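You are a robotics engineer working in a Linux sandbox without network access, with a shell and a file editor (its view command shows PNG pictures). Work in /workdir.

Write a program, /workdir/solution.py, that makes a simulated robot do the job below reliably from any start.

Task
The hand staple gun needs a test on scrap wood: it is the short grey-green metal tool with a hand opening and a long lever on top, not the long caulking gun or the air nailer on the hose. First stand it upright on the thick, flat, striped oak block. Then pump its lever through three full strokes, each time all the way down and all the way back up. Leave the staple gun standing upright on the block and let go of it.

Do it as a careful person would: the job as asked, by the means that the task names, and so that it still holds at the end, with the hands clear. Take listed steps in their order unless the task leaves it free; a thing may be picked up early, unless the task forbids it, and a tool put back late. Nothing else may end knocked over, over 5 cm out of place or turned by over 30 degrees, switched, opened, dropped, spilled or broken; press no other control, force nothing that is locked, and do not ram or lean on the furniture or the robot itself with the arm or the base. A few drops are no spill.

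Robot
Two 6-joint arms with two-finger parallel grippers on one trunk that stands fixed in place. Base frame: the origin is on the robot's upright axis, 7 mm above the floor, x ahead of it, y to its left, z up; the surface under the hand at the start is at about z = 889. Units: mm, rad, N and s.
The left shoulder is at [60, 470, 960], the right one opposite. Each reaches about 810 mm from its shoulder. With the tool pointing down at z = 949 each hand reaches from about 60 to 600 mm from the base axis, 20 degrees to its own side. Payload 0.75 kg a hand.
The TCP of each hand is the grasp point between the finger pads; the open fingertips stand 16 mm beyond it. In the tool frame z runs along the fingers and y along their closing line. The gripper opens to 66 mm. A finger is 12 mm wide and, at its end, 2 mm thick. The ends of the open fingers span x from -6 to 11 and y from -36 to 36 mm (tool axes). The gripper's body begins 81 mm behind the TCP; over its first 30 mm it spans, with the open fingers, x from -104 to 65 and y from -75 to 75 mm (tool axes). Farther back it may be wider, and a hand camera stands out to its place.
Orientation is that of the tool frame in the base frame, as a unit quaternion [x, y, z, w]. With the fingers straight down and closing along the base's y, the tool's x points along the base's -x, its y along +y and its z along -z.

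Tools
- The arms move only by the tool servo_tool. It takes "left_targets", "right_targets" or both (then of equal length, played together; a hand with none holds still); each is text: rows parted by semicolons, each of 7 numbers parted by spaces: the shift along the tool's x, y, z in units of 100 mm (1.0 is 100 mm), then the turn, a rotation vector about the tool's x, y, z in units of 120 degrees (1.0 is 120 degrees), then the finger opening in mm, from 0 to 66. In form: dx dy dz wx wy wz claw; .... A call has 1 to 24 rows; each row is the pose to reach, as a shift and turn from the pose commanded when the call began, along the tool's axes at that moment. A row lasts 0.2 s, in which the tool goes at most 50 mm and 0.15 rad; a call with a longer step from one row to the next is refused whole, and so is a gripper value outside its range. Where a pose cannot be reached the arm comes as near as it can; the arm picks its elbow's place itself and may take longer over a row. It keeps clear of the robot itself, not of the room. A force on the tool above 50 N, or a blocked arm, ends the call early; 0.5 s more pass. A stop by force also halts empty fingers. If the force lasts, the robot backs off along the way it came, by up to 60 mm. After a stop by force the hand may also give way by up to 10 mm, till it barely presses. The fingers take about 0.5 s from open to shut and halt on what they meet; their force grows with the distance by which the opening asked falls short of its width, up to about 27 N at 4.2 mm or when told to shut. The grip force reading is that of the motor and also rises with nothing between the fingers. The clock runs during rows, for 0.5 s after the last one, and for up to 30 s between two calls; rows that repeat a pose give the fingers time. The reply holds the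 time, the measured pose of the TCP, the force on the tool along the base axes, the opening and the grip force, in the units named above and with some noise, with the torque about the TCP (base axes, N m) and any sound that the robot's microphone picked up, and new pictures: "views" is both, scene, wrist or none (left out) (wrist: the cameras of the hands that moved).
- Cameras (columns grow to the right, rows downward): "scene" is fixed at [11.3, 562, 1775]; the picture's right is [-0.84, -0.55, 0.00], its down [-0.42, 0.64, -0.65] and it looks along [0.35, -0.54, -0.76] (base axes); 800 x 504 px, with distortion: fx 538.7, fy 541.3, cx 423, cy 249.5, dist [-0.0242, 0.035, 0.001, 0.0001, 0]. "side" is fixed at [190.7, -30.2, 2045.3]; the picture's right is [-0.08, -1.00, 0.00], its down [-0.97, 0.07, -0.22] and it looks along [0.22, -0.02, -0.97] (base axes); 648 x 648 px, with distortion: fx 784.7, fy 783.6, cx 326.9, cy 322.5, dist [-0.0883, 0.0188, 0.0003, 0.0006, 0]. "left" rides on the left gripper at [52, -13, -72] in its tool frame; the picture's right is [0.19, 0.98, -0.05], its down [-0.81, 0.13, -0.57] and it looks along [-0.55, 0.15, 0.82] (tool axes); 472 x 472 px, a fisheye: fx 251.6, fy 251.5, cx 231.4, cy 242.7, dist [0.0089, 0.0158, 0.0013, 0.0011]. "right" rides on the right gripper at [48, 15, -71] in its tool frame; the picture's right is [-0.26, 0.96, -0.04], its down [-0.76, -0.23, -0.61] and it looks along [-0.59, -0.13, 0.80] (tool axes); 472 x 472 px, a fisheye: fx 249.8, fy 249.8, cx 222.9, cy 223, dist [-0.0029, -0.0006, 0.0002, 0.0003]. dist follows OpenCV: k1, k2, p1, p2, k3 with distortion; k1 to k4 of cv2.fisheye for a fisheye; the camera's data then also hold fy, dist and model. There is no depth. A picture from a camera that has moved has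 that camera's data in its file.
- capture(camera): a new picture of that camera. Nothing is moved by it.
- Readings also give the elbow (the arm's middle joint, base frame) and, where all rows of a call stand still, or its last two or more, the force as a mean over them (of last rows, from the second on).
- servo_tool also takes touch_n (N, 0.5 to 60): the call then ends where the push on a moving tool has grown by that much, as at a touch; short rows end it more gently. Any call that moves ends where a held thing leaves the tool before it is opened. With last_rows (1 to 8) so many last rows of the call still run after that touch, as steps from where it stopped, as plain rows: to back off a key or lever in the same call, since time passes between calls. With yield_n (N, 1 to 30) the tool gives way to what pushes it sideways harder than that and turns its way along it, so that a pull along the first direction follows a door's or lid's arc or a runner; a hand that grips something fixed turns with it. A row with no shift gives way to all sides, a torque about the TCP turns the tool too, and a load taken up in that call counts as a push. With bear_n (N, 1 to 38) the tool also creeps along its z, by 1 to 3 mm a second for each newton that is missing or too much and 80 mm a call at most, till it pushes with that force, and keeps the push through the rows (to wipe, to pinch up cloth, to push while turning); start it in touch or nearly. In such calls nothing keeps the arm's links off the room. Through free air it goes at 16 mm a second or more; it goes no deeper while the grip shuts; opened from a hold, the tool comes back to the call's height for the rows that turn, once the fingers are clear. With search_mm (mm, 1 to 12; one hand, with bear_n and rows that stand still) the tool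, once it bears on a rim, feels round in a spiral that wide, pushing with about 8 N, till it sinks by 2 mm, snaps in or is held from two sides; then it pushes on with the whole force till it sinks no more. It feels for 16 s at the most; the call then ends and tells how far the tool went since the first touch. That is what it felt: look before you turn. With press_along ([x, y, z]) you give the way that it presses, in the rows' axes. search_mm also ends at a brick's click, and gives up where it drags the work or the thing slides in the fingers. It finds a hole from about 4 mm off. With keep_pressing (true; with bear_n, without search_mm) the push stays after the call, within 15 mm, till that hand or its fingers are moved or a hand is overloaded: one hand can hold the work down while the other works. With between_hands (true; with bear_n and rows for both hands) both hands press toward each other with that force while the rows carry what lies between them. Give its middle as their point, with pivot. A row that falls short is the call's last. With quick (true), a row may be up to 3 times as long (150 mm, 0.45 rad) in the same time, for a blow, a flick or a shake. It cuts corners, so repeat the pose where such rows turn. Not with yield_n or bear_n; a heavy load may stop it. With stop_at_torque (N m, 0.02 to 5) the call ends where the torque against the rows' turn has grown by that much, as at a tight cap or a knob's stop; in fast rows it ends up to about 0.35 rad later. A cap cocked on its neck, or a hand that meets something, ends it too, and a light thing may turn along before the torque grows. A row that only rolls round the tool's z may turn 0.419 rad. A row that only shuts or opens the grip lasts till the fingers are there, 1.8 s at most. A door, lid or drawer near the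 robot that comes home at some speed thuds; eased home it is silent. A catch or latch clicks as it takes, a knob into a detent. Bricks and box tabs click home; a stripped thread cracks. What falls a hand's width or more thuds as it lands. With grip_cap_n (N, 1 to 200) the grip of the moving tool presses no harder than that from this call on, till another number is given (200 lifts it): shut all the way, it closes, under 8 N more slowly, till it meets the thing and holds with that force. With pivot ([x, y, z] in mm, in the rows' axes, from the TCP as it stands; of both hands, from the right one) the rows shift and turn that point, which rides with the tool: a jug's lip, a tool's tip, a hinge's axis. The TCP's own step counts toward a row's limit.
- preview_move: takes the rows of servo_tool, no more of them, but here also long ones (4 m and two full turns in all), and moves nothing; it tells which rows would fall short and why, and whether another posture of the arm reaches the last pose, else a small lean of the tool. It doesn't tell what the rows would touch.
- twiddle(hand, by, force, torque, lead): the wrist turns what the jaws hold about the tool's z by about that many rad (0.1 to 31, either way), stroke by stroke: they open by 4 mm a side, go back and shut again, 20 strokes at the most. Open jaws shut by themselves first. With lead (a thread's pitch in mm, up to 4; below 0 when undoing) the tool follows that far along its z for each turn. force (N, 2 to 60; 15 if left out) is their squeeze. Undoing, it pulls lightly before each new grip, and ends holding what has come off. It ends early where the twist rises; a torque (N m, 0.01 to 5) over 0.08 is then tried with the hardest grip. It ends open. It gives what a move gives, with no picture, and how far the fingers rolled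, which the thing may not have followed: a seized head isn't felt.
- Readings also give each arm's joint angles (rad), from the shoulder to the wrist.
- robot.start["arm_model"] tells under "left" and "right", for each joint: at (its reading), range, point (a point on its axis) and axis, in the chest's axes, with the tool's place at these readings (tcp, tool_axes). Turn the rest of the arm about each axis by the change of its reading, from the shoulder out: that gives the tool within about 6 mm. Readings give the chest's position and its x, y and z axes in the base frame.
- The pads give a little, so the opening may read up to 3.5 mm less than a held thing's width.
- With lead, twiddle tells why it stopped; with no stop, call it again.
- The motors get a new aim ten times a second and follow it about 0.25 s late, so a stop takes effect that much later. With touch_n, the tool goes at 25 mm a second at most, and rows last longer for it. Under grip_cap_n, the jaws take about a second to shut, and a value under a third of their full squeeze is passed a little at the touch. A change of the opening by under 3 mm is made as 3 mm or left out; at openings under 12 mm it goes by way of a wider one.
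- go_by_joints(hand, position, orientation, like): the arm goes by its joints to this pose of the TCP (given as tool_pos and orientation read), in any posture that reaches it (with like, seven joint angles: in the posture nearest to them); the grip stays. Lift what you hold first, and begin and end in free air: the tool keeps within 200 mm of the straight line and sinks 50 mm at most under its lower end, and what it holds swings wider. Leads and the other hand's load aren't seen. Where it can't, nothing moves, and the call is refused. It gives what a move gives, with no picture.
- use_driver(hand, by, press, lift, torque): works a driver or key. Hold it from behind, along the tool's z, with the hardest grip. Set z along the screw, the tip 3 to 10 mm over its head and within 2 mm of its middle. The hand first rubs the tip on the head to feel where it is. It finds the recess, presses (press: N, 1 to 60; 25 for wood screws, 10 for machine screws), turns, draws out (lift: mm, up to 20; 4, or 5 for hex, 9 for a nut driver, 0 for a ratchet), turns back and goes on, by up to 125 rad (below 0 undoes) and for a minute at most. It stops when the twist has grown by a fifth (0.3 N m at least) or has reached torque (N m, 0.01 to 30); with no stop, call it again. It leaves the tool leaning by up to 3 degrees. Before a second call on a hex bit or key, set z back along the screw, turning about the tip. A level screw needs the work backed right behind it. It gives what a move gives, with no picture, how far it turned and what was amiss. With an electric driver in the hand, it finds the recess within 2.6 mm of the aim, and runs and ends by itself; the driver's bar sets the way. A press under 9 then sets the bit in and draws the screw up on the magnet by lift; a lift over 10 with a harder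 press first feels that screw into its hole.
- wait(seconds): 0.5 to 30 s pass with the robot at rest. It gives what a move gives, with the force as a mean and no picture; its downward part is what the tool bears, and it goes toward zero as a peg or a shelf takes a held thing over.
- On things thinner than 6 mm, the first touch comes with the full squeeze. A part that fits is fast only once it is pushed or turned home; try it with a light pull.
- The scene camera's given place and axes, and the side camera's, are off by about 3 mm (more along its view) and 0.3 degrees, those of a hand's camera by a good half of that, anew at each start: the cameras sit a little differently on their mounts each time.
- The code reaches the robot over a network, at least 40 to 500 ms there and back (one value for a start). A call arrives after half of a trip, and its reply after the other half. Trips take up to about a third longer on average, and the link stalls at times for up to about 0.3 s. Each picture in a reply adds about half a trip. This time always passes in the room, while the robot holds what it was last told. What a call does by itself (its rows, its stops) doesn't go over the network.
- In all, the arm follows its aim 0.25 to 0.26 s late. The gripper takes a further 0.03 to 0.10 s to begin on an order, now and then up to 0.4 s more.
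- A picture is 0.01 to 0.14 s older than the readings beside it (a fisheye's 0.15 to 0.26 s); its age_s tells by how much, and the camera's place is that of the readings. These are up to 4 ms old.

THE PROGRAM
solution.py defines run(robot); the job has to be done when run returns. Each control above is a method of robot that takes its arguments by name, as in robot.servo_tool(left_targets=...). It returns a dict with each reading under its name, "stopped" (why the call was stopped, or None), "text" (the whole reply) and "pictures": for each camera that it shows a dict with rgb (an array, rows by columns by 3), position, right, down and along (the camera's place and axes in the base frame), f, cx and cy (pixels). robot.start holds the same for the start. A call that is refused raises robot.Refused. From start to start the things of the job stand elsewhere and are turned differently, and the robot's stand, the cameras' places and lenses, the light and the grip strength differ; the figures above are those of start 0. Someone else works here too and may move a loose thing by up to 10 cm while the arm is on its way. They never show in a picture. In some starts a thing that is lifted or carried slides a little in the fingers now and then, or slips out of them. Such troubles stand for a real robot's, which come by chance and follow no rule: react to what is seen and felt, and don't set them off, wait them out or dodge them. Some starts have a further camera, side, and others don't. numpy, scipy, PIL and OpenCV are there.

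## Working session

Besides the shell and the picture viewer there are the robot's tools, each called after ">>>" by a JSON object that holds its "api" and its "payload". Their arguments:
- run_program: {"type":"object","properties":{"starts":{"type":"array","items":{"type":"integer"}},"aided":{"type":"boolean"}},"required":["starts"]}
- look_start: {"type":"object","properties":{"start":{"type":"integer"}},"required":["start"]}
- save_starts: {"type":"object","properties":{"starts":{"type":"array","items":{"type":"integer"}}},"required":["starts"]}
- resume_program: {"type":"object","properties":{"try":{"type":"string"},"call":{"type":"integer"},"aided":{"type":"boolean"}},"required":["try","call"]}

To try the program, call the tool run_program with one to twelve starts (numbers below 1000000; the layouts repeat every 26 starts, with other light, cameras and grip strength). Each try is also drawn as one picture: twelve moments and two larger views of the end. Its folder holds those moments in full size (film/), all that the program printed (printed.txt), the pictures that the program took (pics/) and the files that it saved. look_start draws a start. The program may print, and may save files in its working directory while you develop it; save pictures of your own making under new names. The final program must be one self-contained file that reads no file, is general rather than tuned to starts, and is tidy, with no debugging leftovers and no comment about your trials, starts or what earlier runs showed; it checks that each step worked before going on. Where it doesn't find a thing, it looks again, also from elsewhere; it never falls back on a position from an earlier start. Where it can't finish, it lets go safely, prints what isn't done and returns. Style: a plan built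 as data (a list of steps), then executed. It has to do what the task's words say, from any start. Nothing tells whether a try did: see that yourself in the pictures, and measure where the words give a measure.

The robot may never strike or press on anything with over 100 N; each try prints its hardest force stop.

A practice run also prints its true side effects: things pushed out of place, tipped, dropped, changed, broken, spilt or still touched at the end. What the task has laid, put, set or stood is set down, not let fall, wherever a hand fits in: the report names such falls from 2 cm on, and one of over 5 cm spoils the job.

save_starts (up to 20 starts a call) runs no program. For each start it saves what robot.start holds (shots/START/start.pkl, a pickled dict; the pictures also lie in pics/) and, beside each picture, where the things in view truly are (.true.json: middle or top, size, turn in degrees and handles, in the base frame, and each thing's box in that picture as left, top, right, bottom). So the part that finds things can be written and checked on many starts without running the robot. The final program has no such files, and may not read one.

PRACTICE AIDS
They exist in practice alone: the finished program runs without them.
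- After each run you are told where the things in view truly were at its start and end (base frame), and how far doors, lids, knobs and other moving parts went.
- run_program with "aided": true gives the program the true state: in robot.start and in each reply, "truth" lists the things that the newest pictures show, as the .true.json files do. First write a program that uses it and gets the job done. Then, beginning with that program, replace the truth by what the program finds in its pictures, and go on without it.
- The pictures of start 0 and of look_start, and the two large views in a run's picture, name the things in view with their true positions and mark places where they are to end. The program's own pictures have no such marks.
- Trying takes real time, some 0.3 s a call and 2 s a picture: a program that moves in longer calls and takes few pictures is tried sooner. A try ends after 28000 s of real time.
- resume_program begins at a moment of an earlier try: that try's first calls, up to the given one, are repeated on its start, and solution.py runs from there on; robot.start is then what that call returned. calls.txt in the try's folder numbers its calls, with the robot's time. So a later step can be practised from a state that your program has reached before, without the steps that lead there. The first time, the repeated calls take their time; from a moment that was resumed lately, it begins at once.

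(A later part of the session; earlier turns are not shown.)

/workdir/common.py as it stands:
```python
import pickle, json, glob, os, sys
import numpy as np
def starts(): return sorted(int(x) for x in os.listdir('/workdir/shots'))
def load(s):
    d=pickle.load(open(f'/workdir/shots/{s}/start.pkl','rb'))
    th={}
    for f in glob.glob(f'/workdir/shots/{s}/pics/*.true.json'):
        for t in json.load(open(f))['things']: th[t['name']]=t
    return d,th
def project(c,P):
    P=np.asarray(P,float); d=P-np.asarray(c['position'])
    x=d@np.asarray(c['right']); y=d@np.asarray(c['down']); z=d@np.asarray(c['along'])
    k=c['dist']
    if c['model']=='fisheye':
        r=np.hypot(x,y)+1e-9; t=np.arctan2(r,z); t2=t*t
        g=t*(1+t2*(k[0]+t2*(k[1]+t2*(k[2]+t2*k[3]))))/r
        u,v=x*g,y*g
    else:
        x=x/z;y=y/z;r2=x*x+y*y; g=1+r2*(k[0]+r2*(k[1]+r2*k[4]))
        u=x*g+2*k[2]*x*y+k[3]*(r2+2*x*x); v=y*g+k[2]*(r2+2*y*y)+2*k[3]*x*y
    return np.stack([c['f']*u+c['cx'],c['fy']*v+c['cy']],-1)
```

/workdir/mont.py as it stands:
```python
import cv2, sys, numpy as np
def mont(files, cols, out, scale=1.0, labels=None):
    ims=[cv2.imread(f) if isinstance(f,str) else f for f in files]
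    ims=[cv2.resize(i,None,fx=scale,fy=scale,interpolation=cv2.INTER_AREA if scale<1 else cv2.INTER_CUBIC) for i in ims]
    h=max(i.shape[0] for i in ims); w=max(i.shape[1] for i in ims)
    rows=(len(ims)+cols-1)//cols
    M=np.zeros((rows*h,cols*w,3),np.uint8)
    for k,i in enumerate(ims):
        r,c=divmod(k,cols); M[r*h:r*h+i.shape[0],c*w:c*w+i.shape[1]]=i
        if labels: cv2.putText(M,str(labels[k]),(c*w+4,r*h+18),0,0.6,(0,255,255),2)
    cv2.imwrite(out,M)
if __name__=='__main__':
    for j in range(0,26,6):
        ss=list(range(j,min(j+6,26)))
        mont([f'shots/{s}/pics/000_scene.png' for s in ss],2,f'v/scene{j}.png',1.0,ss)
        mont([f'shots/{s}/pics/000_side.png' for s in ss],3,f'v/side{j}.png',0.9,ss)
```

View /workdir/v/top0.png

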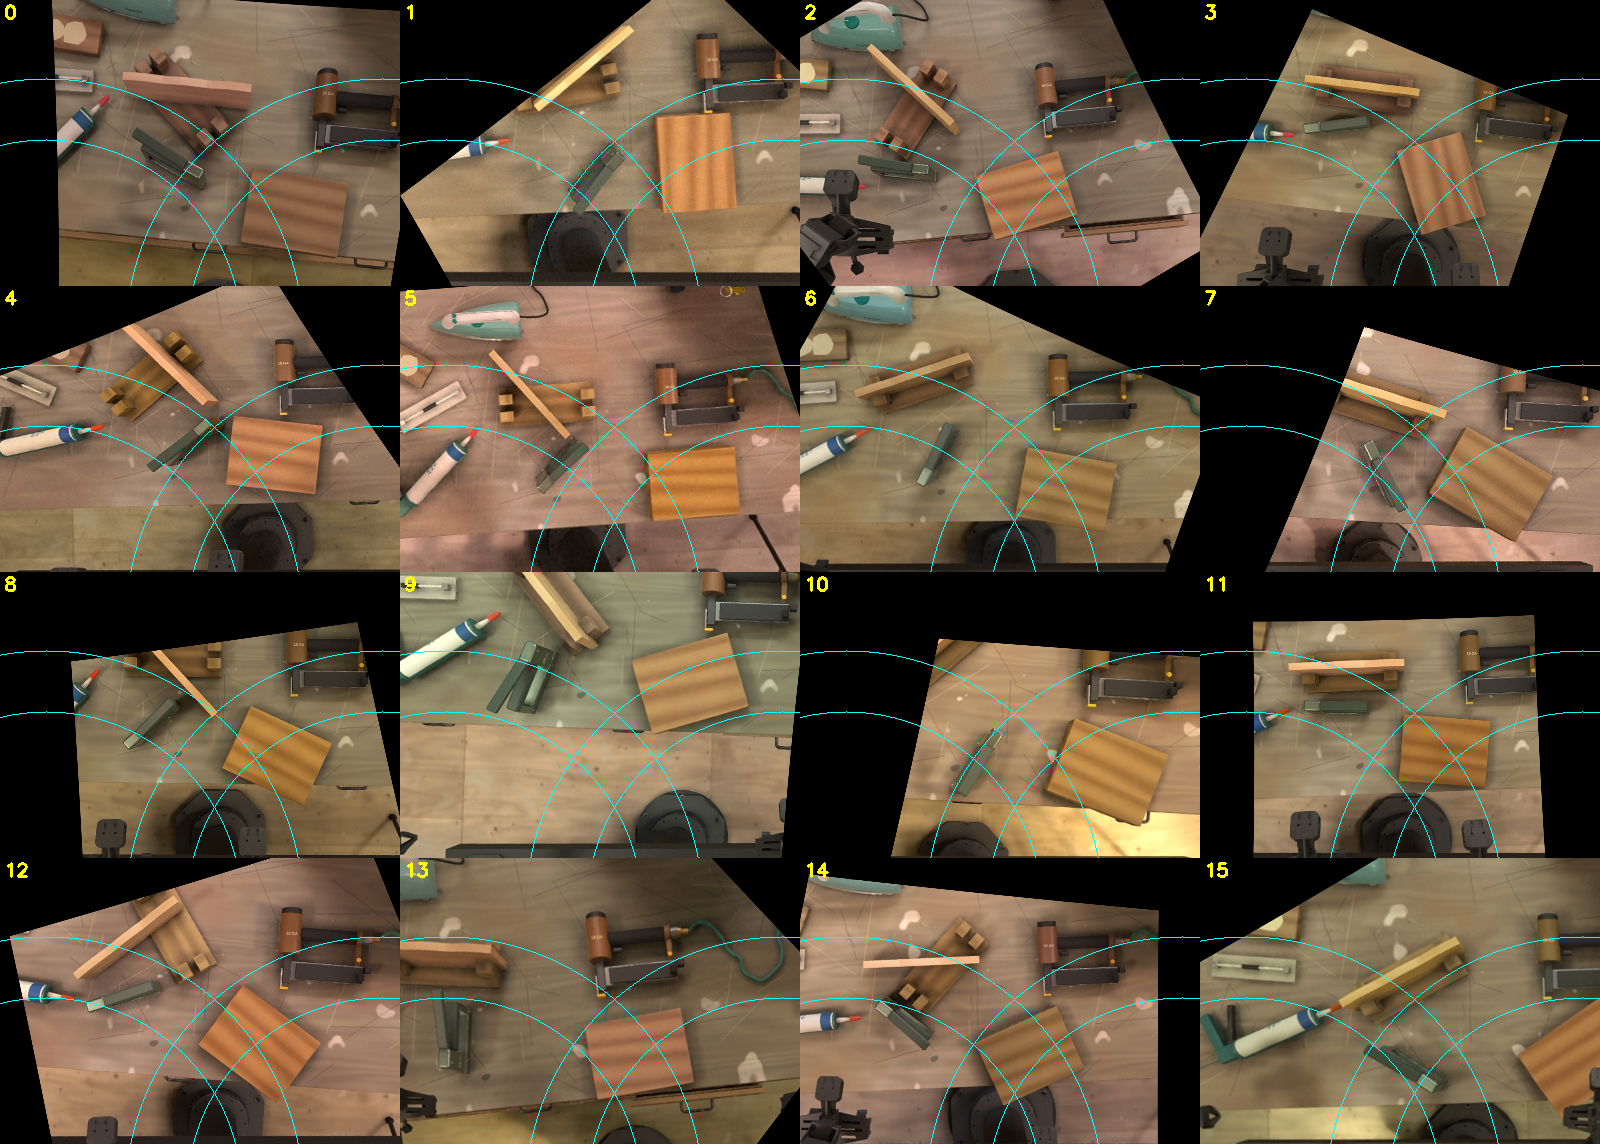

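View /workdir/v/top1.png

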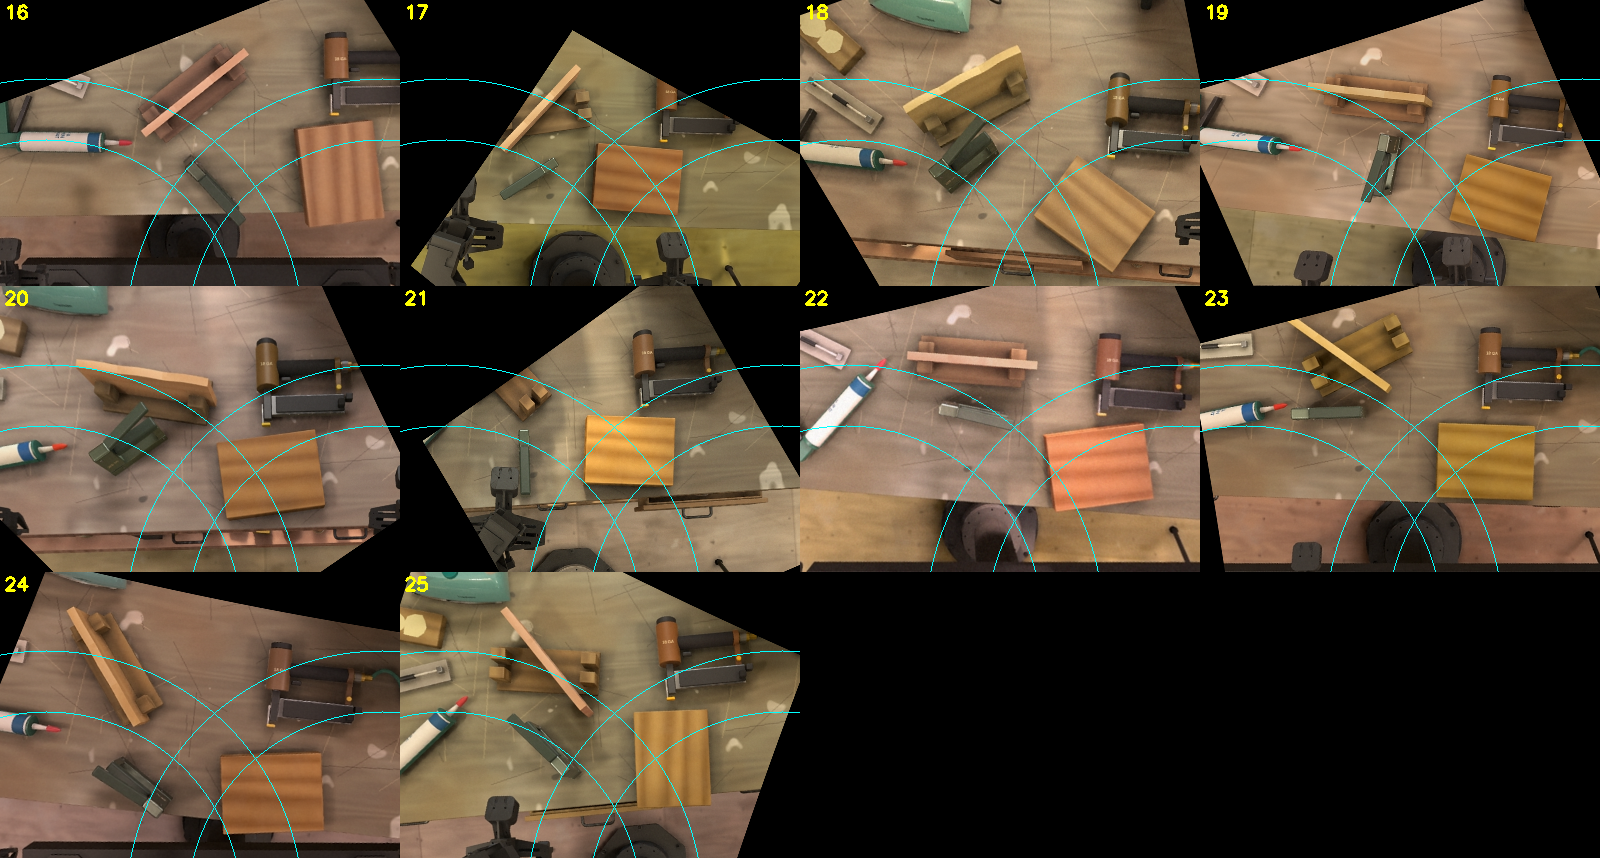

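```bash
cd /workdir && python3 - <<'E'
from common import *
import cv2
from mont import mont
ims=[]
for s in [4,9,18,19,35,38]:
    d,th=load(s)
    g=th['staple gun']; sc=th['oak worktop offcut']['size'][0]/260
    a=np.radians(g['yaw']); ex=np.array([np.cos(a),np.sin(a),0]); ey=np.array([-np.sin(a),np.cos(a),0])
    o=np.array([*g['centre'][:2],g['foot_top_z'][0]])
    c=d['pictures']['scene']; sg=np.sign((c['position']-o)@ey)
    k=3.6
    Z,X=np.meshgrid(np.arange(190,-10,-1/k),np.arange(-105,105,1/k),indexing='ij')
    P=o+sc*(X[...,None]*ex+sg*15*ey+Z[...,None]*np.array([0,0,1]))
    uv=project(c,P).astype(np.float32)
    im=cv2.remap(c['rgb'][...,::-1],uv[...,0],uv[...,1],cv2.INTER_CUBIC)
    im=(255*(im/255.)**0.7).astype(np.uint8)
    for x in range(-100,101,20):
        for z in range(0,181,20):
            cv2.circle(im,(int((x+105)*k),int((190-z)*k)),1 if x and z%100 else 3,(0,255,255),-1)
    ims.append(im)
mont([ims[i] for i in (1,2,3,4)],2,'v/guns.png',1)
E
```

```text
(no output)
```

View /workdir/v/guns.png

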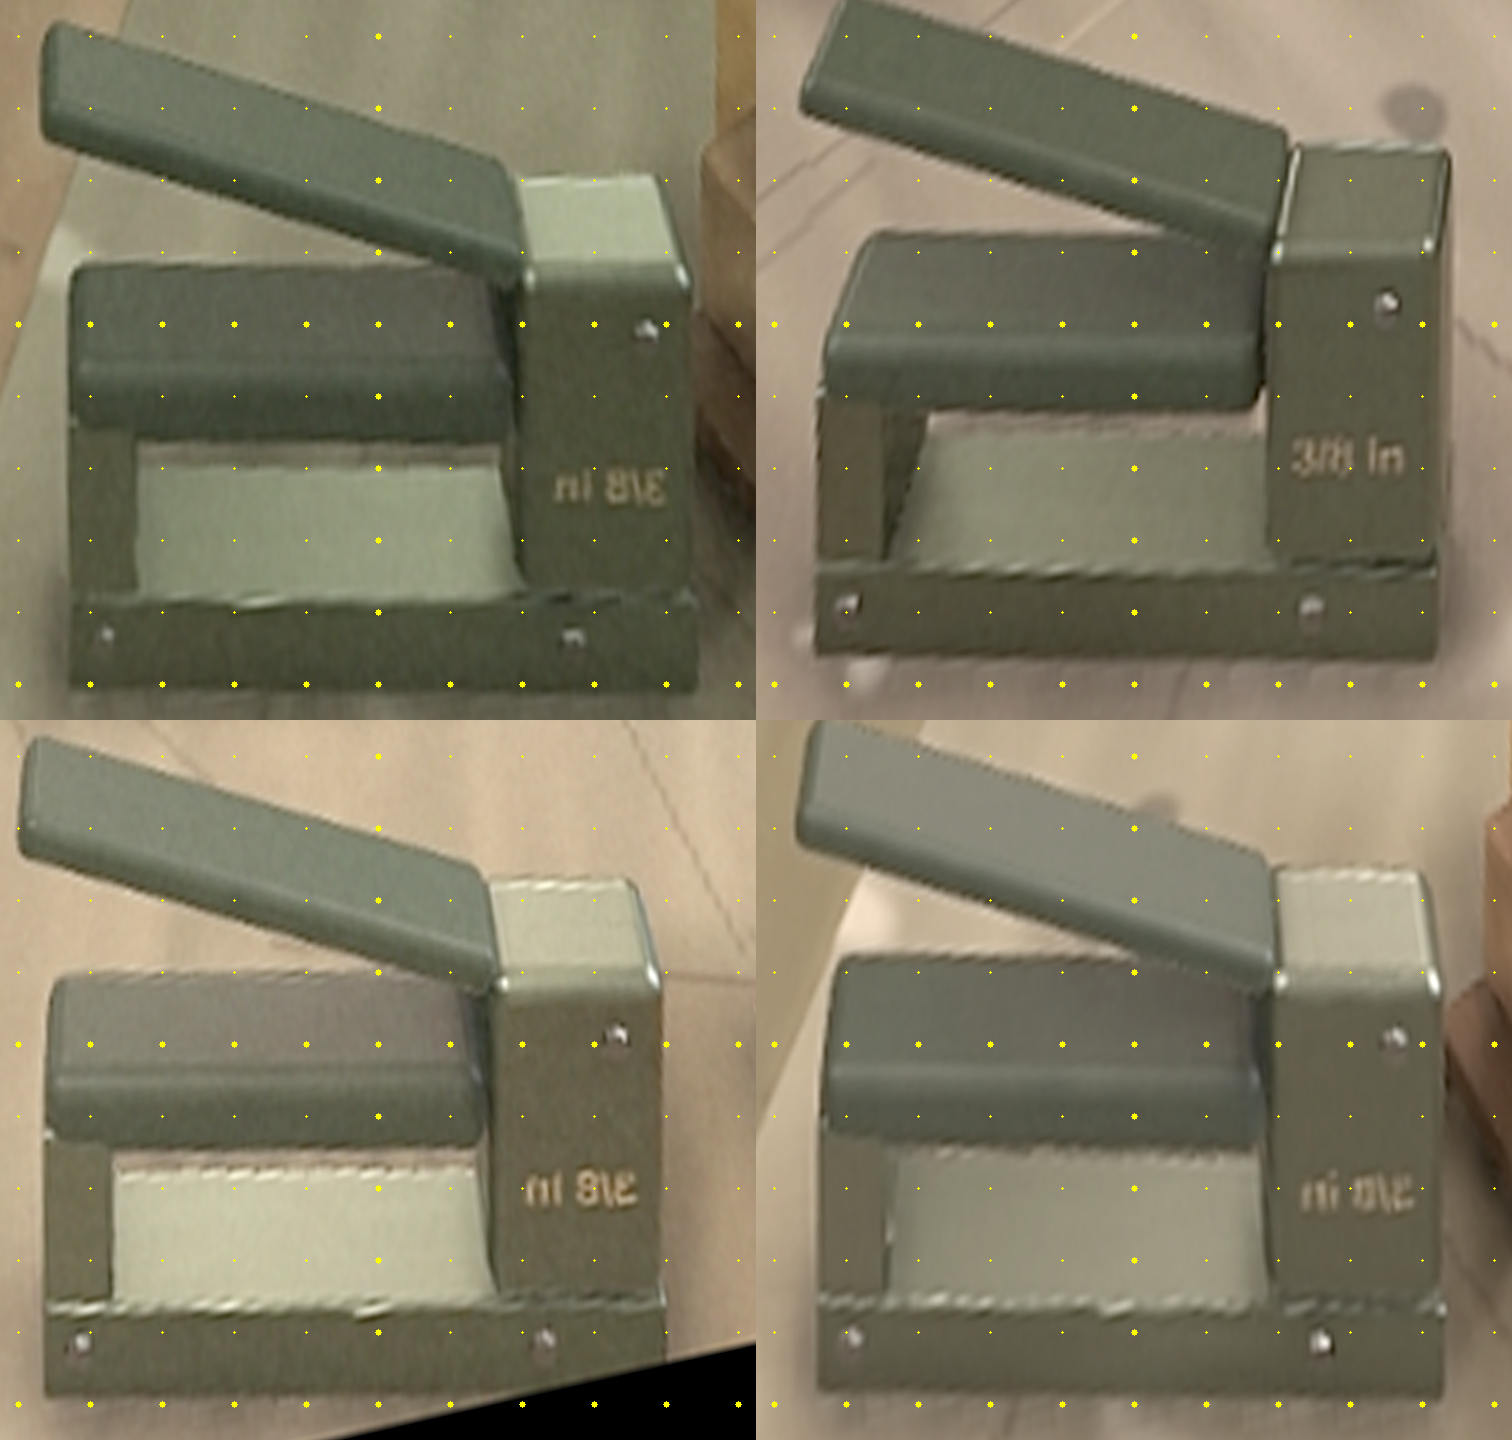

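```bash
cd /workdir && mkdir -p exp && cat > exp/lib.py <<'E'
import numpy as np, pickle
from scipy.spatial.transform import Rotation as Rot
np.set_printoptions(suppress=True,precision=2,linewidth=200)
def rz(a): return Rot.from_rotvec([0,0,a]).as_matrix()
def ry(a): return Rot.from_rotvec([0,a,0]).as_matrix()
def rx(a): return Rot.from_rotvec([a,0,0]).as_matrix()
class Arm:
    def __init__(s,robot,side):
        s.r=robot; s.side=side; s.last=robot.start; s.p,s.R=s.meas(); s.open=66
    def meas(s):
        return np.array(s.last[s.side+'_tool_pos']),Rot.from_quat(s.last[s.side+'_orientation']).as_matrix()
    def rows(s,poses,op):
        return ';'.join(' '.join('%.5f'%v for v in [*(s.R.T@(p-s.p)/100),*(Rot.from_matrix(s.R.T@R).as_rotvec()/np.radians(120)),op]) for p,R in poses)
    def go(s,p=None,R=None,op=None,step=30,hold=0,**kw):
        p=s.p if p is None else np.array(p,float); R=s.R if R is None else R
        if op is not None: s.open=op
        w=Rot.from_matrix(s.R.T@R).as_rotvec()
        n=int(max(1,np.ceil(np.linalg.norm(p-s.p)/step),np.ceil(np.linalg.norm(w)/0.12)))
        poses=[(s.p+(p-s.p)*k/n,s.R@Rot.from_rotvec(w*k/n).as_matrix()) for k in range(1,n+1)]+[(p,R)]*hold
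        while poses:
            ch,poses=poses[:24],poses[24:]
            k=dict(kw)
            if poses: k.pop('views',None)
            s.last=s.r.servo_tool(**{s.side+'_targets':s.rows(ch,s.open)},**k)
            s.p,s.R=ch[-1]
            if s.last['stopped']:
                print('STOP',s.last['stopped']); s.p,s.R=s.meas(); break
        return s.last
    def log(s,tag):
        p,R=s.meas(); L=s.last
        t={x['name']:x for x in L.get('truth',[])}
        g=t.get('staple gun',{}); l=t.get('staple gun lever',{})
        print(tag,'t',L['time_s'],'p',p,'err',p-s.p,'rot',np.degrees(Rot.from_matrix(R@s.R.T).as_rotvec()).round(1),'F',L[s.side+'_wrist_force'],'op',L[s.side+'_opening'],L[s.side+'_grip_force'],'| gun',g.get('centre'),g.get('yaw'),g.get('tilt'),'lev',l.get('now'))
def gunframe(rep):
    t={x['name']:x for x in rep['truth']}
    g=t['staple gun']; sc=g['size'][0]/175
    return np.array([*g['centre'][:2],g['foot_top_z'][0]]),rz(np.radians(g['yaw'])),sc
def grasp(G,x,z,pitch,flip=False):
    o,Rg,sc=G
    R=Rg@ry(np.pi-np.radians(pitch))
    if flip: R=R@rz(np.pi)
    return o+Rg@np.array([x,0,z])*sc,R
E
cat > exp/e1.py <<'E'
def run(robot):
    print([m for m in dir(robot) if not m.startswith('_')])
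    a=Arm(robot,'left'); G=gunframe(robot.start)
    p,R=grasp(G,0,122,20)
    print(robot.preview_move(left_targets=a.rows([(p-R[:,2]*100,R)],66))['text'])
    print(robot.preview_move(left_targets=a.rows([(p+[400,0,0],R)],66))['text'])
    a.go(p-R[:,2]*110,R,views='both'); print(a.last['text']); a.log('pre')
    a.go(p-R[:,2]*50,views='wrist'); a.log('pre2')
    a.go(p,step=15,views='wrist'); a.log('at')
    a.go(op=0,hold=2,views='wrist'); a.log('shut')
    a.go(p+[0,0,40],step=8,hold=3,views='both'); a.log('lift')
    a.last=robot.wait(seconds=3); a.log('wait')
    for z in (20,10,5,0,-5):
        a.go(p+[0,0,z],step=5,hold=2); a.log('down%d'%z)
    a.go(op=66); a.log('open')
    a.go(p-R[:,2]*90,op=66,views='both'); a.log('back')
    G=gunframe(a.last)
    p,R=grasp(G,-60,150,0)
    p=p+[0,0,16]
    a.go(p+[0,0,25],R,op=0,views='both'); a.log('over')
    for z in list(range(5,-90,-6)):
        a.go(p+[0,0,z],step=6,hold=2); a.log('press%d'%z)
        if a.last['stopped']: print(a.last['text']); break
    a.go(hold=1,views='both'); a.log('bottom')
    for k in range(8):
        a.go(a.p+[0,0,12],hold=2); a.log('up')
    r=robot.go_by_joints(hand='left',position=[350,400,1200],orientation=[0,1,0,0]); print(r['text'])
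    r=robot.capture(camera='side'); print(r['text'],r.keys())
E
cat exp/lib.py exp/e1.py > solution.py
```

```text
(no output)
```

>>> {"api": "run_program", "payload": {"starts": [21], "aided": true}}

```text
start 21: the program ran to its end; ended at 57 s after 43 calls; force stops 0; side effects: none; picture: runs/003_start21/film.png
truly, at the start (base frame, mm): staple gun middle [493.0, 253.0, 933.0], turned 2.0 degrees; oak worktop offcut middle [539.0, -41.0, 897.0], turned 88.0 degrees; staple gun lever middle [467.0, 252.0, 1006.0], turned to -0.0 degrees (shut 0.0, open 24.0)
truly, at the end (base frame, mm): staple gun middle [495.0, 254.0, 933.0], turned 1.0 degrees; oak worktop offcut middle [539.0, -41.0, 897.0], turned 88.0 degrees; staple gun lever middle [469.0, 253.0, 1006.0], turned to -0.0 degrees (shut 0.0, open 24.0); caulking gun middle [586.0, 601.0, 899.0], turned 46.0 degrees; nozzle cap middle [671.0, 455.0, 904.0], turned 46.0 degrees; caulking gun rod middle [398.0, 724.0, 904.0], slid to 0.0 (shut 0.0, open 128.0); caulking gun trigger middle [531.0, 685.0, 896.0], turned to -0.0 degrees (shut 0.0, open 24.0)
truly, parts that move: staple gun lever turns from 0 (shut) to 24 (open) degrees: -0 at the start, -0 to 24 on the way, -0 at the end; marking bench drawer slides from 0 (shut) to 303 (open) mm: 0 at the start, 0 to 0 on the way, 0 at the end; nailer safety nose slides from 0 (shut) to 8 (open) mm: -0 at the start, -0 to -0 on the way, -0 at the end; caulking gun trigger turns from 0 (shut) to 24 (open) degrees: -0 at the start, -0 to -0 on the way, -0 at the end; caulking gun rod slides from 0 (shut) to 128 (open) mm: 0 at the start, 0 to 0 on the way, 0 at the end
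.0
press-79 t 42.8 p [440.4 247.7 992.5] err [ 2.28 -3.31 34.21] rot [-2.1 -3.2 -0.1] F [6.4, -4.7, 42.7] op 0.0 15.3 | gun [505.0, 250.0, 933.0] 2.0 0 lev 24.0
press-85 t 44.0 p [442.  247.1 992.4] err [ 3.88 -3.91 40.11] rot [-2.6 -3.9 -0.1] F [7.6, -5.1, 48.3] op 0.0 15.2 | gun [506.0, 249.0, 933.0] 2.0 0 lev 24.0
bottom t 45.0 p [442.  247.1 992.4] err [ 3.88 -3.91 40.11] rot [-2.7 -4.1 -0.1] F [7.2, -5.0, 48.3] op 0.0 15.7 | gun [506.0, 249.0, 933.0] 2.0 0 lev 24.0
up t 46.4 p [441.3 247.2 994.1] err [ 3.18 -3.81 29.81] rot [-2.6 -3.8 -0.1] F [-8.9, 3.2, 21.0] op 0.0 15.4 | gun [506.0, 249.0, 933.0] 2.0 0 lev 23.3
up t 47.6 p [ 441.1  247.2 1002.6] err [ 2.98 -3.81 26.31] rot [-2.5 -3.5 -0.1] F [-10.1, 4.1, 17.9] op 0.0 15.6 | gun [506.0, 249.0, 933.0] 2.0 0 lev 18.9
up t 48.9 p [ 441.4  248.7 1009.5] err [ 3.28 -2.31 21.21] rot [-2.1 -3.1 -0.1] F [-7.7, 4.2, 11.1] op 0.0 14.7 | gun [506.0, 250.0, 934.0] 2.0 1 lev 15.5
up t 50.1 p [ 439.9  249.7 1016.8] err [ 1.78 -1.31 16.51] rot [-1.6 -2.3 -0.1] F [-7.5, 5.1, 8.0] op 0.0 15.6 | gun [504.0, 251.0, 933.0] 2.0 1 lev 11.9
up t 51.3 p [ 439.   250.1 1024.2] err [ 0.88 -0.91 11.91] rot [-1.3 -1.9 -0.1] F [-8.2, 5.2, 4.5] op 0.0 15.3 | gun [501.0, 252.0, 933.0] 2.0 0 lev 8.1
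up t 52.5 p [ 438.3  250.9 1032.9] err [ 0.18 -0.11  8.61] rot [-0.9 -1.3 -0.1] F [-10.1, 6.7, -0.4] op 0.0 15.2 | gun [498.0, 253.0, 933.0] 1.0 0 lev 3.8
up t 53.8 p [ 437.7  251.6 1040.2] err [-0.42  0.59  3.91] rot [-0.4 -0.6 -0.1] F [-14.0, 8.1, -6.1] op 0.0 15.5 | gun [495.0, 254.0, 933.0] 1.0 0 lev -0.0
up t 55.0 p [ 436.8  252.1 1049.3] err [-1.32  1.09  1.01] rot [-0.2 -0.1 -0.1] F [-16.3, 9.3, -7.8] op 0.0 15.6 | gun [495.0, 254.0, 933.0] 1.0 0 lev -0.0
time_s: 56.3
left_tool_pos: [357.2, 396.9, 1187.2]
left_orientation: [-0.001, 1.0, 0.004, -0.017]
left_wrist_force: [-0.1, -1.1, -9.6]
left_torque: [-0.13, -0.38, 0.05]
left_opening: 0.0
left_grip_force: 15.6
left_joint angles: [0.241, -0.066, 0.0, 1.211, 0.0, 2.032, 0.243]
left_elbow: [98.0, 461.0, 1263.0]
right_tool_pos: [300.0, -469.6, 1157.7]
right_orientation: [-0.002, 1.0, 0.001, -0.004]
right_wrist_force: [-1.1, -0.6, -2.7]
right_torque: [0.1, -0.31, -0.01]
right_opening: 66.0
right_grip_force: 0.1
right_joint angles: [0.0, -0.339, 0.0, 1.588, 0.002, 1.901, -0.003]
right_elbow: [17.1, -469.9, 1263.1]
chest position: [-0.0, 0.0, 960.0]
chest axes: [[1.0, 0.0001, 0.0], [-0.0001, 1.0, 0.0], [0.0, 0.0, 1.0]]
taken dict_keys(['stopped', 'text', 'taken', 'truth', 'pictures'])
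```

```bash
cd /workdir; ls runs/003_start21 runs/003_start21/*/; grep -v '^right_\|^chest\|^up ' runs/003_start21/printed.txt | head -48; cut -c1-150 runs/003_start21/calls.txt | head -5
```

```text
runs/003_start21:
calls.txt
film
film.png
pics
printed.txt
solution.py

runs/003_start21/film/:
00_0s.png
01_2s.png
02_9s.png
03_19s.png
04_22s.png
05_24s.png
06_29s.png
07_35s.png
08_42s.png
09_50s.png
10_56s.png
11_57s.png

runs/003_start21/pics/:
000_left.json
000_left.png
000_right.json
000_right.png
000_scene.json
000_scene.png
000_side.json
000_side.png
003_left.json
003_left.png
003_scene.json
003_scene.png
004_left.json
004_left.png
005_left.json
005_left.png
006_left.json
006_left.png
007_left.json
007_left.png
007_scene.json
007_scene.png
017_left.json
017_left.png
017_scene.json
017_scene.png
018_left.json
018_left.png
018_scene.json
018_scene.png
038_left.json
038_left.png
038_scene.json
038_scene.png
050_side.json
050_side.png
['Refused', 'start']
every row is in reach
left hand would fall short: row 1 (row 1: the arm is stretched; short by 363.0 mm and 0.209 rad; no clear posture reaches the last pose from here)
time_s: 2.1
left_tool_pos: [452.2, 251.6, 1101.0]
left_orientation: [-0.016, 0.985, 0.0, 0.171]
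left_wrist_force: [-4.5, 3.2, -0.1]
left_torque: [0.11, 0.37, 0.02]
left_opening: 66.0
left_grip_force: 0.1
left_joint angles: [0.593, 0.117, 0.0, 1.326, -0.197, 1.415, 0.628]
left_elbow: [137.8, 416.9, 1250.9]
left joints allow a turn about the tool's z of: [3.665, -2.269]
pre t 2.1 p [ 452.2  251.6 1101. ] err [-3.2  -0.09  2.91] rot [-0.3  0.3 -0.2] F [-4.5, 3.2, -0.1] op 66.0 0.1 | gun [493.0, 253.0, 933.0] 2.0 0 lev -0.0
pre2 t 3.2 p [ 474.2  250.6 1048.3] err [-1.71 -1.8   6.59] rot [-0.5 -0.2 -0.2] F [1.6, -2.2, 7.1] op 66.0 0.1 | gun [493.0, 253.0, 933.0] 2.0 0 lev -0.0
at t 4.7 p [ 492.   251.8 1000.1] err [-1.   -1.2   5.37] rot [-0.5 -0.2 -0.2] F [2.5, -1.5, 6.0] op 66.0 0.0 | gun [493.0, 253.0, 933.0] 2.0 0 lev -0.0
shut t 6.2 p [492.1 251.8 999.3] err [-0.9  -1.2   4.57] rot [-0.4 -0.2 -0.1] F [2.7, -2.6, 8.0] op 23.8 21.1 | gun [493.0, 254.0, 934.0] 2.0 1 lev -0.0
lift t 8.5 p [ 489.8  253.2 1022.6] err [ -3.2    0.2  -12.13] rot [ 0.4  1.6 -0.1] F [-14.4, 9.2, -15.6] op 23.8 20.6 | gun [489.0, 256.0, 957.0] 2.0 1 lev -0.0
wait t 12.3 p [ 489.8  253.2 1022.6] err [ -3.2    0.2  -12.13] rot [ 0.4  1.6 -0.1] F [-15.8, 9.1, -15.2] op 23.8 21.0 | gun [489.0, 256.0, 957.0] 2.0 1 lev -0.0
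down20 t 14.1 p [ 490.7  251.6 1011. ] err [-2.3  -1.4  -3.73] rot [ 0.   1.  -0.2] F [0.9, -1.4, 0.4] op 23.8 20.7 | gun [491.0, 254.0, 945.0] 2.0 1 lev -0.0
down10 t 15.5 p [ 491.4  251.4 1001.8] err [-1.6  -1.6  -2.93] rot [-0.1  1.  -0.3] F [1.6, -1.7, 0.9] op 23.8 20.8 | gun [492.0, 254.0, 936.0] 2.0 1 lev -0.0
down5 t 16.8 p [492.4 251.4 999.3] err [-0.6  -1.6  -0.43] rot [-0.1  0.7 -0.3] F [7.2, -4.5, 7.1] op 23.8 21.2 | gun [493.0, 254.0, 934.0] 2.0 1 lev -0.0
down0 t 18.0 p [494.1 251.2 999.2] err [ 1.1  -1.8   4.47] rot [-0.2 -0.  -0.4] F [9.5, -7.6, 13.5] op 23.8 21.4 | gun [495.0, 254.0, 934.0] 2.0 1 lev -0.0
down-5 t 19.2 p [494.2 251.3 999.1] err [ 1.2  -1.7   9.37] rot [-0.5 -0.7 -0.5] F [7.0, -6.8, 16.5] op 23.8 21.2 | gun [495.0, 254.0, 934.0] 2.0 1 lev -0.0
open t 20.8 p [492.8 252.3 994.4] err [-0.2  -0.7   4.67] rot [-0.2 -0.2  0.1] F [2.5, -2.4, 6.0] op 66.0 0.1 | gun [495.0, 253.0, 933.0] 2.0 0 lev -0.0
back t 22.2 p [ 464.7  251.6 1062.9] err [  2.46  -0.33 -16.4 ] rot [1.2 1.6 0.2] F [0.6, 0.7, -7.7] op 66.0 0.1 | gun [495.0, 253.0, 933.0] 2.0 0 lev -0.0
over t 23.6 p [ 436.9  251.5 1062.6] err [-1.22  0.49  0.31] rot [-0.2 -0.3 -0.1] F [-16.3, 8.5, -10.0] op 0.0 15.2 | gun [495.0, 253.0, 933.0] 2.0 0 lev -0.0
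press5 t 25.5 p [ 438.   250.6 1044.3] err [-0.12 -0.41  2.01] rot [-0.2 -0.1 -0.1] F [4.8, -4.3, 7.2] op 0.0 15.5 | gun [495.0, 253.0, 933.0] 2.0 0 lev -0.0
press-1 t 26.8 p [ 437.8  250.7 1038.7] err [-0.32 -0.31  2.41] rot [-0.1  0.1 -0.1] F [10.0, -6.2, 12.2] op 0.0 15.1 | gun [495.0, 253.0, 933.0] 2.0 0 lev 0.6
press-7 t 28.0 p [ 437.7  250.1 1033.9] err [-0.42 -0.91  3.61] rot [-0.2  0.1  0.1] F [9.2, -6.5, 15.0] op 0.0 15.2 | gun [497.0, 253.0, 933.0] 2.0 0 lev 3.0
press-13 t 29.2 p [ 437.8  249.7 1029. ] err [-0.32 -1.31  4.71] rot [-0.3 -0.   0.1] F [11.0, -7.4, 16.4] op 0.0 14.9 | gun [498.0, 252.0, 933.0] 2.0 0 lev 5.5
press-19 t 30.5 p [ 437.5  249.6 1025.6] err [-0.62 -1.41  7.31] rot [-0.6 -0.2 -0.1] F [9.2, -6.5, 18.4] op 0.0 15.5 | gun [499.0, 252.0, 933.0] 2.0 0 lev 7.3
press-25 t 31.7 p [ 437.4  249.7 1021.9] err [-0.72 -1.31  9.61] rot [-0.7 -0.4 -0.2] F [9.3, -5.8, 19.7] op 0.0 15.3 | gun [499.0, 252.0, 933.0] 2.0 0 lev 9.1
press-31 t 33.0 p [ 437.1  249.4 1018.4] err [-1.02 -1.61 12.11] rot [-0.9 -0.6 -0.1] F [8.0, -5.9, 21.2] op 0.0 15.5 | gun [500.0, 252.0, 933.0] 2.0 0 lev 10.8
press-37 t 34.2 p [ 436.2  249.6 1014.5] err [-1.92 -1.41 14.21] rot [-1.  -0.8 -0.1] F [4.6, -3.1, 21.9] op 0.0 15.7 | gun [500.0, 252.0, 933.0] 2.0 0 lev 12.7
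press-43 t 35.4 p [ 437.1  249.1 1010.7] err [-1.02 -1.91 16.41] rot [-1.1 -1.2 -0.1] F [5.9, -4.8, 24.9] op 0.0 14.8 | gun [501.0, 252.0, 933.0] 2.0 0 lev 14.5
press-49 t 36.6 p [ 437.6  249.1 1006.7] err [-0.52 -1.91 18.41] rot [-1.4 -1.4 -0.2] F [6.3, -3.8, 26.6] op 0.0 14.8 | gun [502.0, 252.0, 933.0] 2.0 0 lev 16.6
press-55 t 37.9 p [ 438.   249.1 1003.3] err [-0.12 -1.91 21.01] rot [-1.6 -1.9 -0.2] F [6.3, -4.3, 29.1] op 0.0 15.4 | gun [502.0, 251.0, 933.0] 2.0 0 lev 18.3
press-61 t 39.1 p [438.3 248.6 999.7] err [ 0.18 -2.41 23.41] rot [-1.7 -2.1 -0.2] F [4.1, -3.3, 31.2] op 0.0 14.8 | gun [503.0, 251.0, 933.0] 2.0 0 lev 20.0
press-67 t 40.3 p [438.6 248.6 995.7] err [ 0.48 -2.41 25.41] rot [-1.8 -2.3 -0.2] F [5.1, -4.2, 33.2] op 0.0 15.3 | gun [503.0, 251.0, 933.0] 2.0 0 lev 22.4
press-73 t 41.5 p [439.5 248.2 992.5] err [ 1.38 -2.81 28.21] rot [-1.9 -2.6 -0.2] F [5.3, -4.6, 35.8] op 0.0 14.5 | gun [504.0, 251.0, 933.0] 2.0 0 lev 24.0
press-79 t 42.8 p [440.4 247.7 992.5] err [ 2.28 -3.31 34.21] rot [-2.1 -3.2 -0.1] F [6.4, -4.7, 42.7] op 0.0 15.3 | gun [505.0, 250.0, 933.0] 2.0 0 lev 24.0
press-85 t 44.0 p [442.  247.1 992.4] err [ 3.88 -3.91 40.11] rot [-2.6 -3.9 -0.1] F [7.6, -5.1, 48.3] op 0.0 15.2 | gun [506.0, 249.0, 933.0] 2.0 0 lev 24.0
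bottom t 45.0 p [442.  247.1 992.4] err [ 3.88 -3.91 40.11] rot [-2.7 -4.1 -0.1] F [7.2, -5.0, 48.3] op 0.0 15.7 | gun [506.0, 249.0, 933.0] 2.0 0 lev 24.0
time_s: 56.3
left_tool_pos: [357.2, 396.9, 1187.2]
left_orientation: [-0.001, 1.0, 0.004, -0.017]
left_wrist_force: [-0.1, -1.1, -9.6]
1 0.1 s preview_move
2 0.2 s preview_move
3 2.1 s servo_tool
4 3.2 s servo_tool
5 4.7 s servo_tool
```

View /workdir/runs/003_start21/film.png

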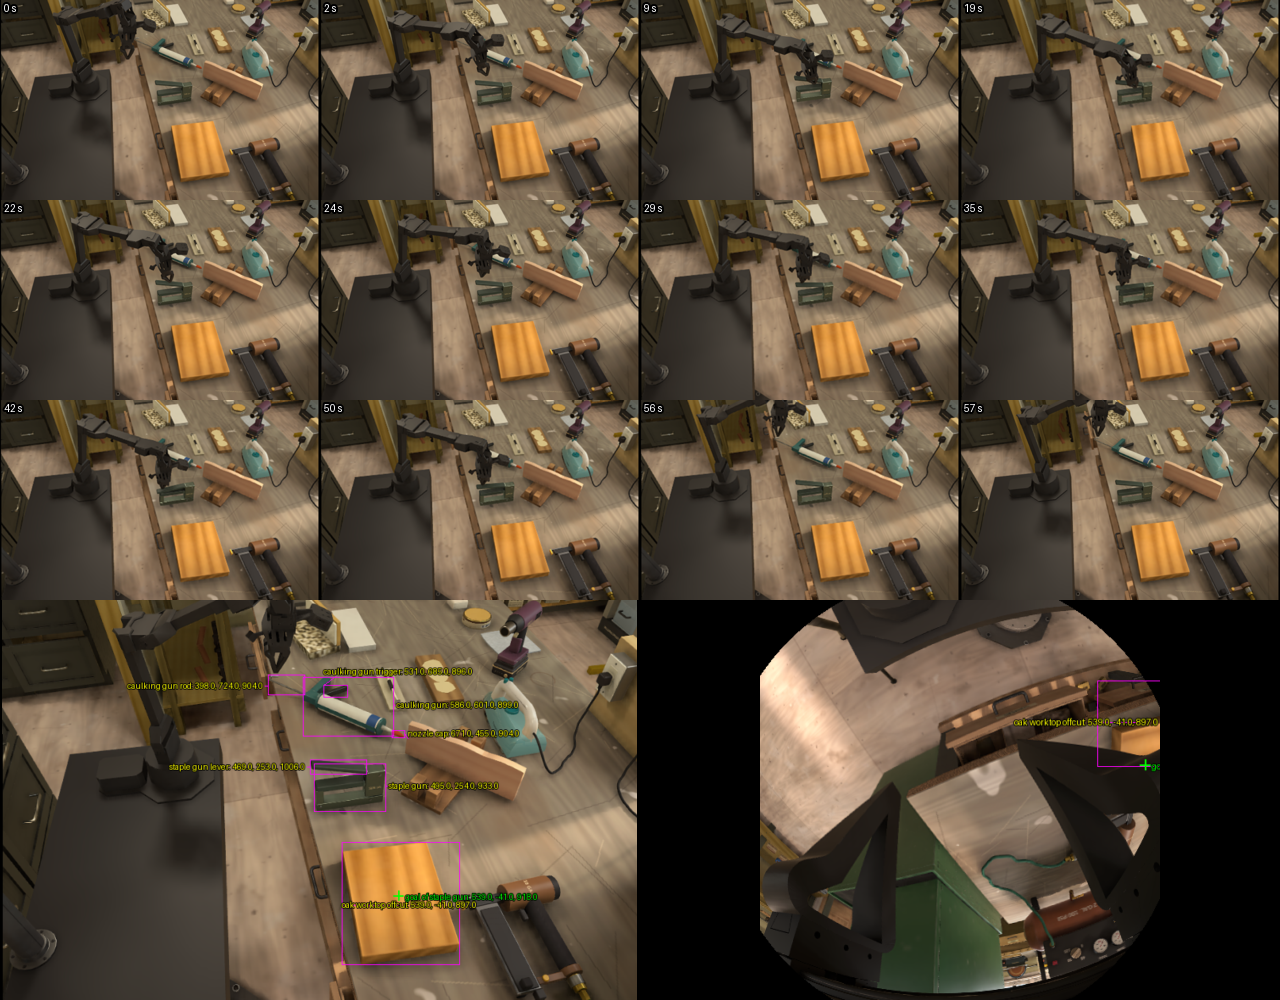

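```bash
cd /workdir && python3 - <<'E'
from mont import mont
import cv2
d='runs/003_start21/pics/'
ims=[cv2.imread(d+f'{k:03d}_left.png') for k in (3,4,5,7,18,38)]
for k in (3,7,38):
    ims.append(cv2.resize(cv2.imread(d+f'{k:03d}_scene.png')[30:290,310:570],(472,472),interpolation=cv2.INTER_CUBIC))
ims=[(255*(i/255.)**0.7).astype('uint8') for i in ims]
mont(ims,3,'v/a.png')
E
```

```text
(no output)
```

View /workdir/v/a.png

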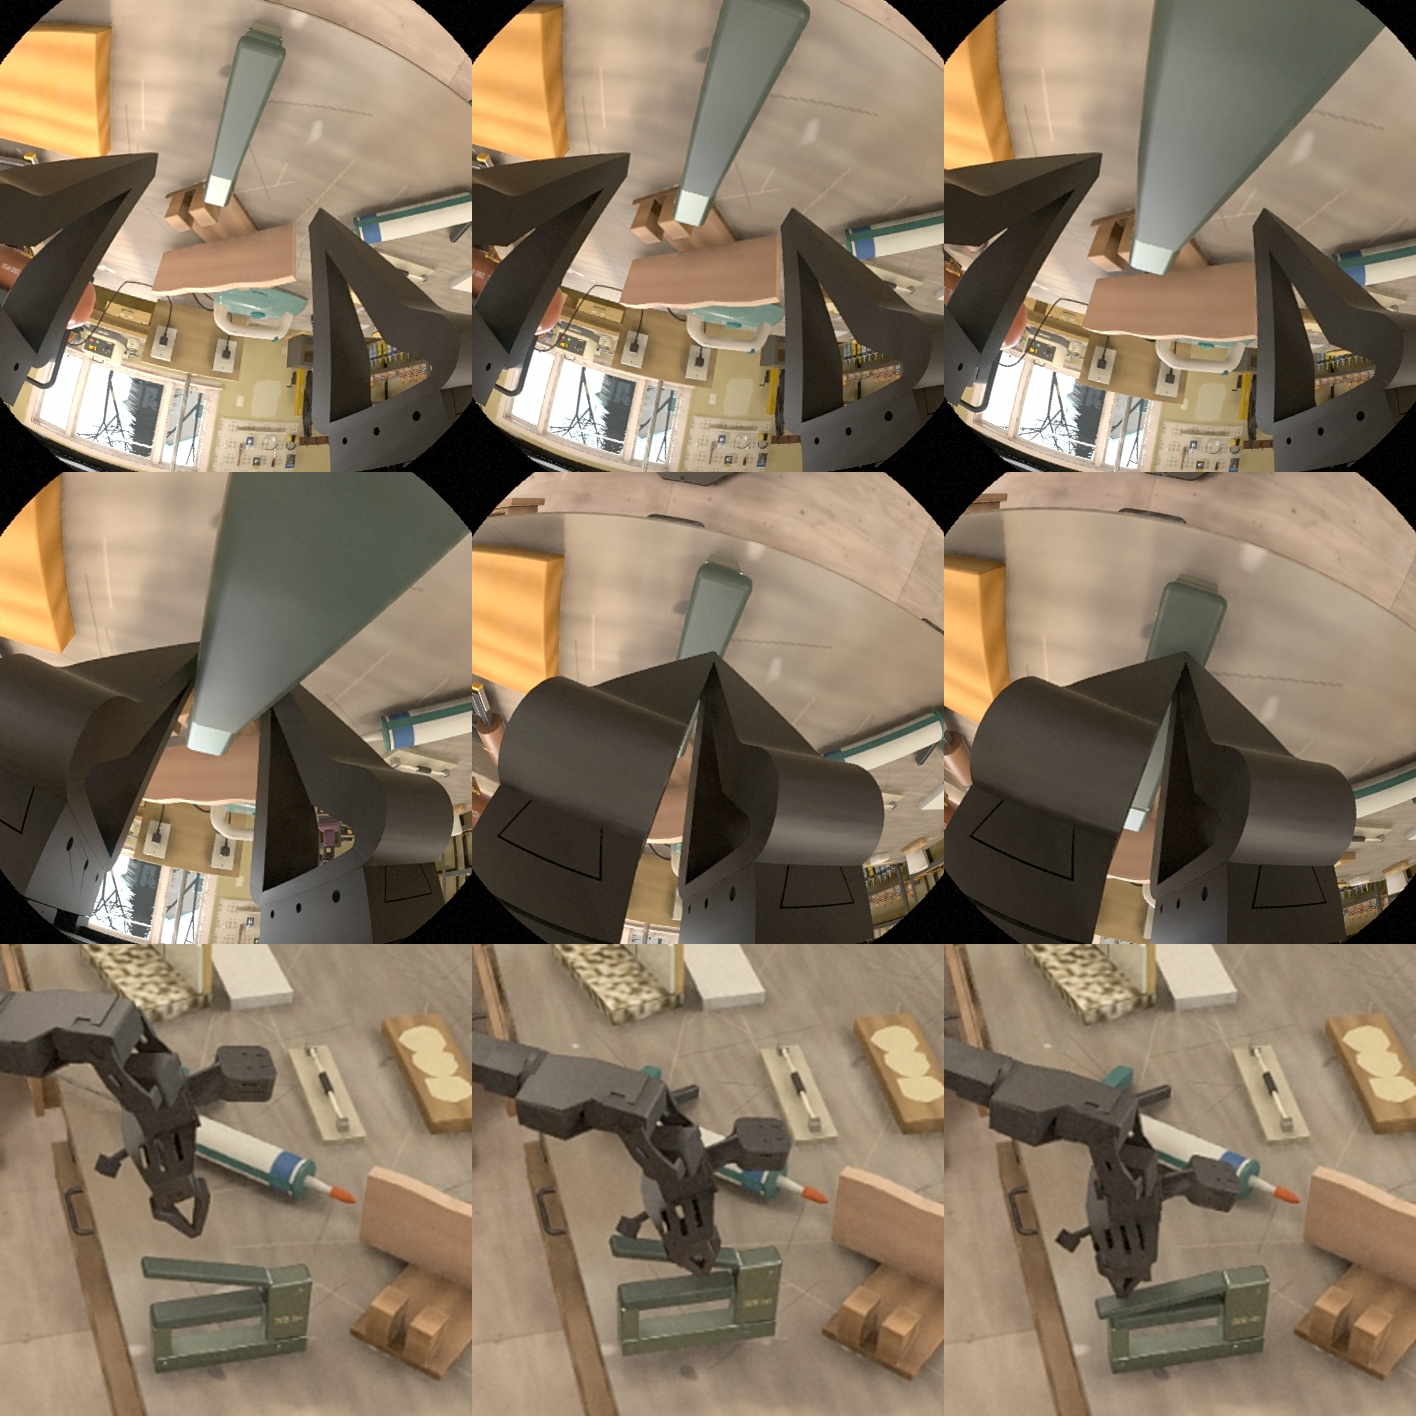

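```bash
cd /workdir && cat > exp/e2.py <<'E'
def run(robot):
    a=Arm(robot,'left'); G=gunframe(robot.start)
    front=G[1][0,0]<-0.9
    if front:
        tests=[(62,95,-20,True),(50,100,-35,True),(45,100,-70,True),(20,112,-35,True),(10,85,-10,True)]
    else:
        tests=[(-20,131,20,False),(-35,136,20,False),(-50,141,60,False),(25,116,0,False),(50,95,0,False),(65,95,0,False)]
    for x,z,pt,fl in tests:
        G=gunframe(a.last); print('TEST',x,z,pt)
        p,R=grasp(G,x,z,pt,fl)
        a.go(np.r_[a.p[:2],G[0][2]+250],step=45)
        a.go(np.r_[p[:2],G[0][2]+250],R,step=45)
        a.go(p-[0,0,4],step=25); a.log('at')
        a.go(op=0); 
        a.go(p+[0,0,45],step=8); a.log('lift')
        a.go(p+[0,0,45],hold=15); a.log('wait')
        a.go(p+[0,0,3],step=8); a.log('down')
        a.go(op=66)
E
cat exp/lib.py exp/e2.py > solution.py
```

```text
(no output)
```

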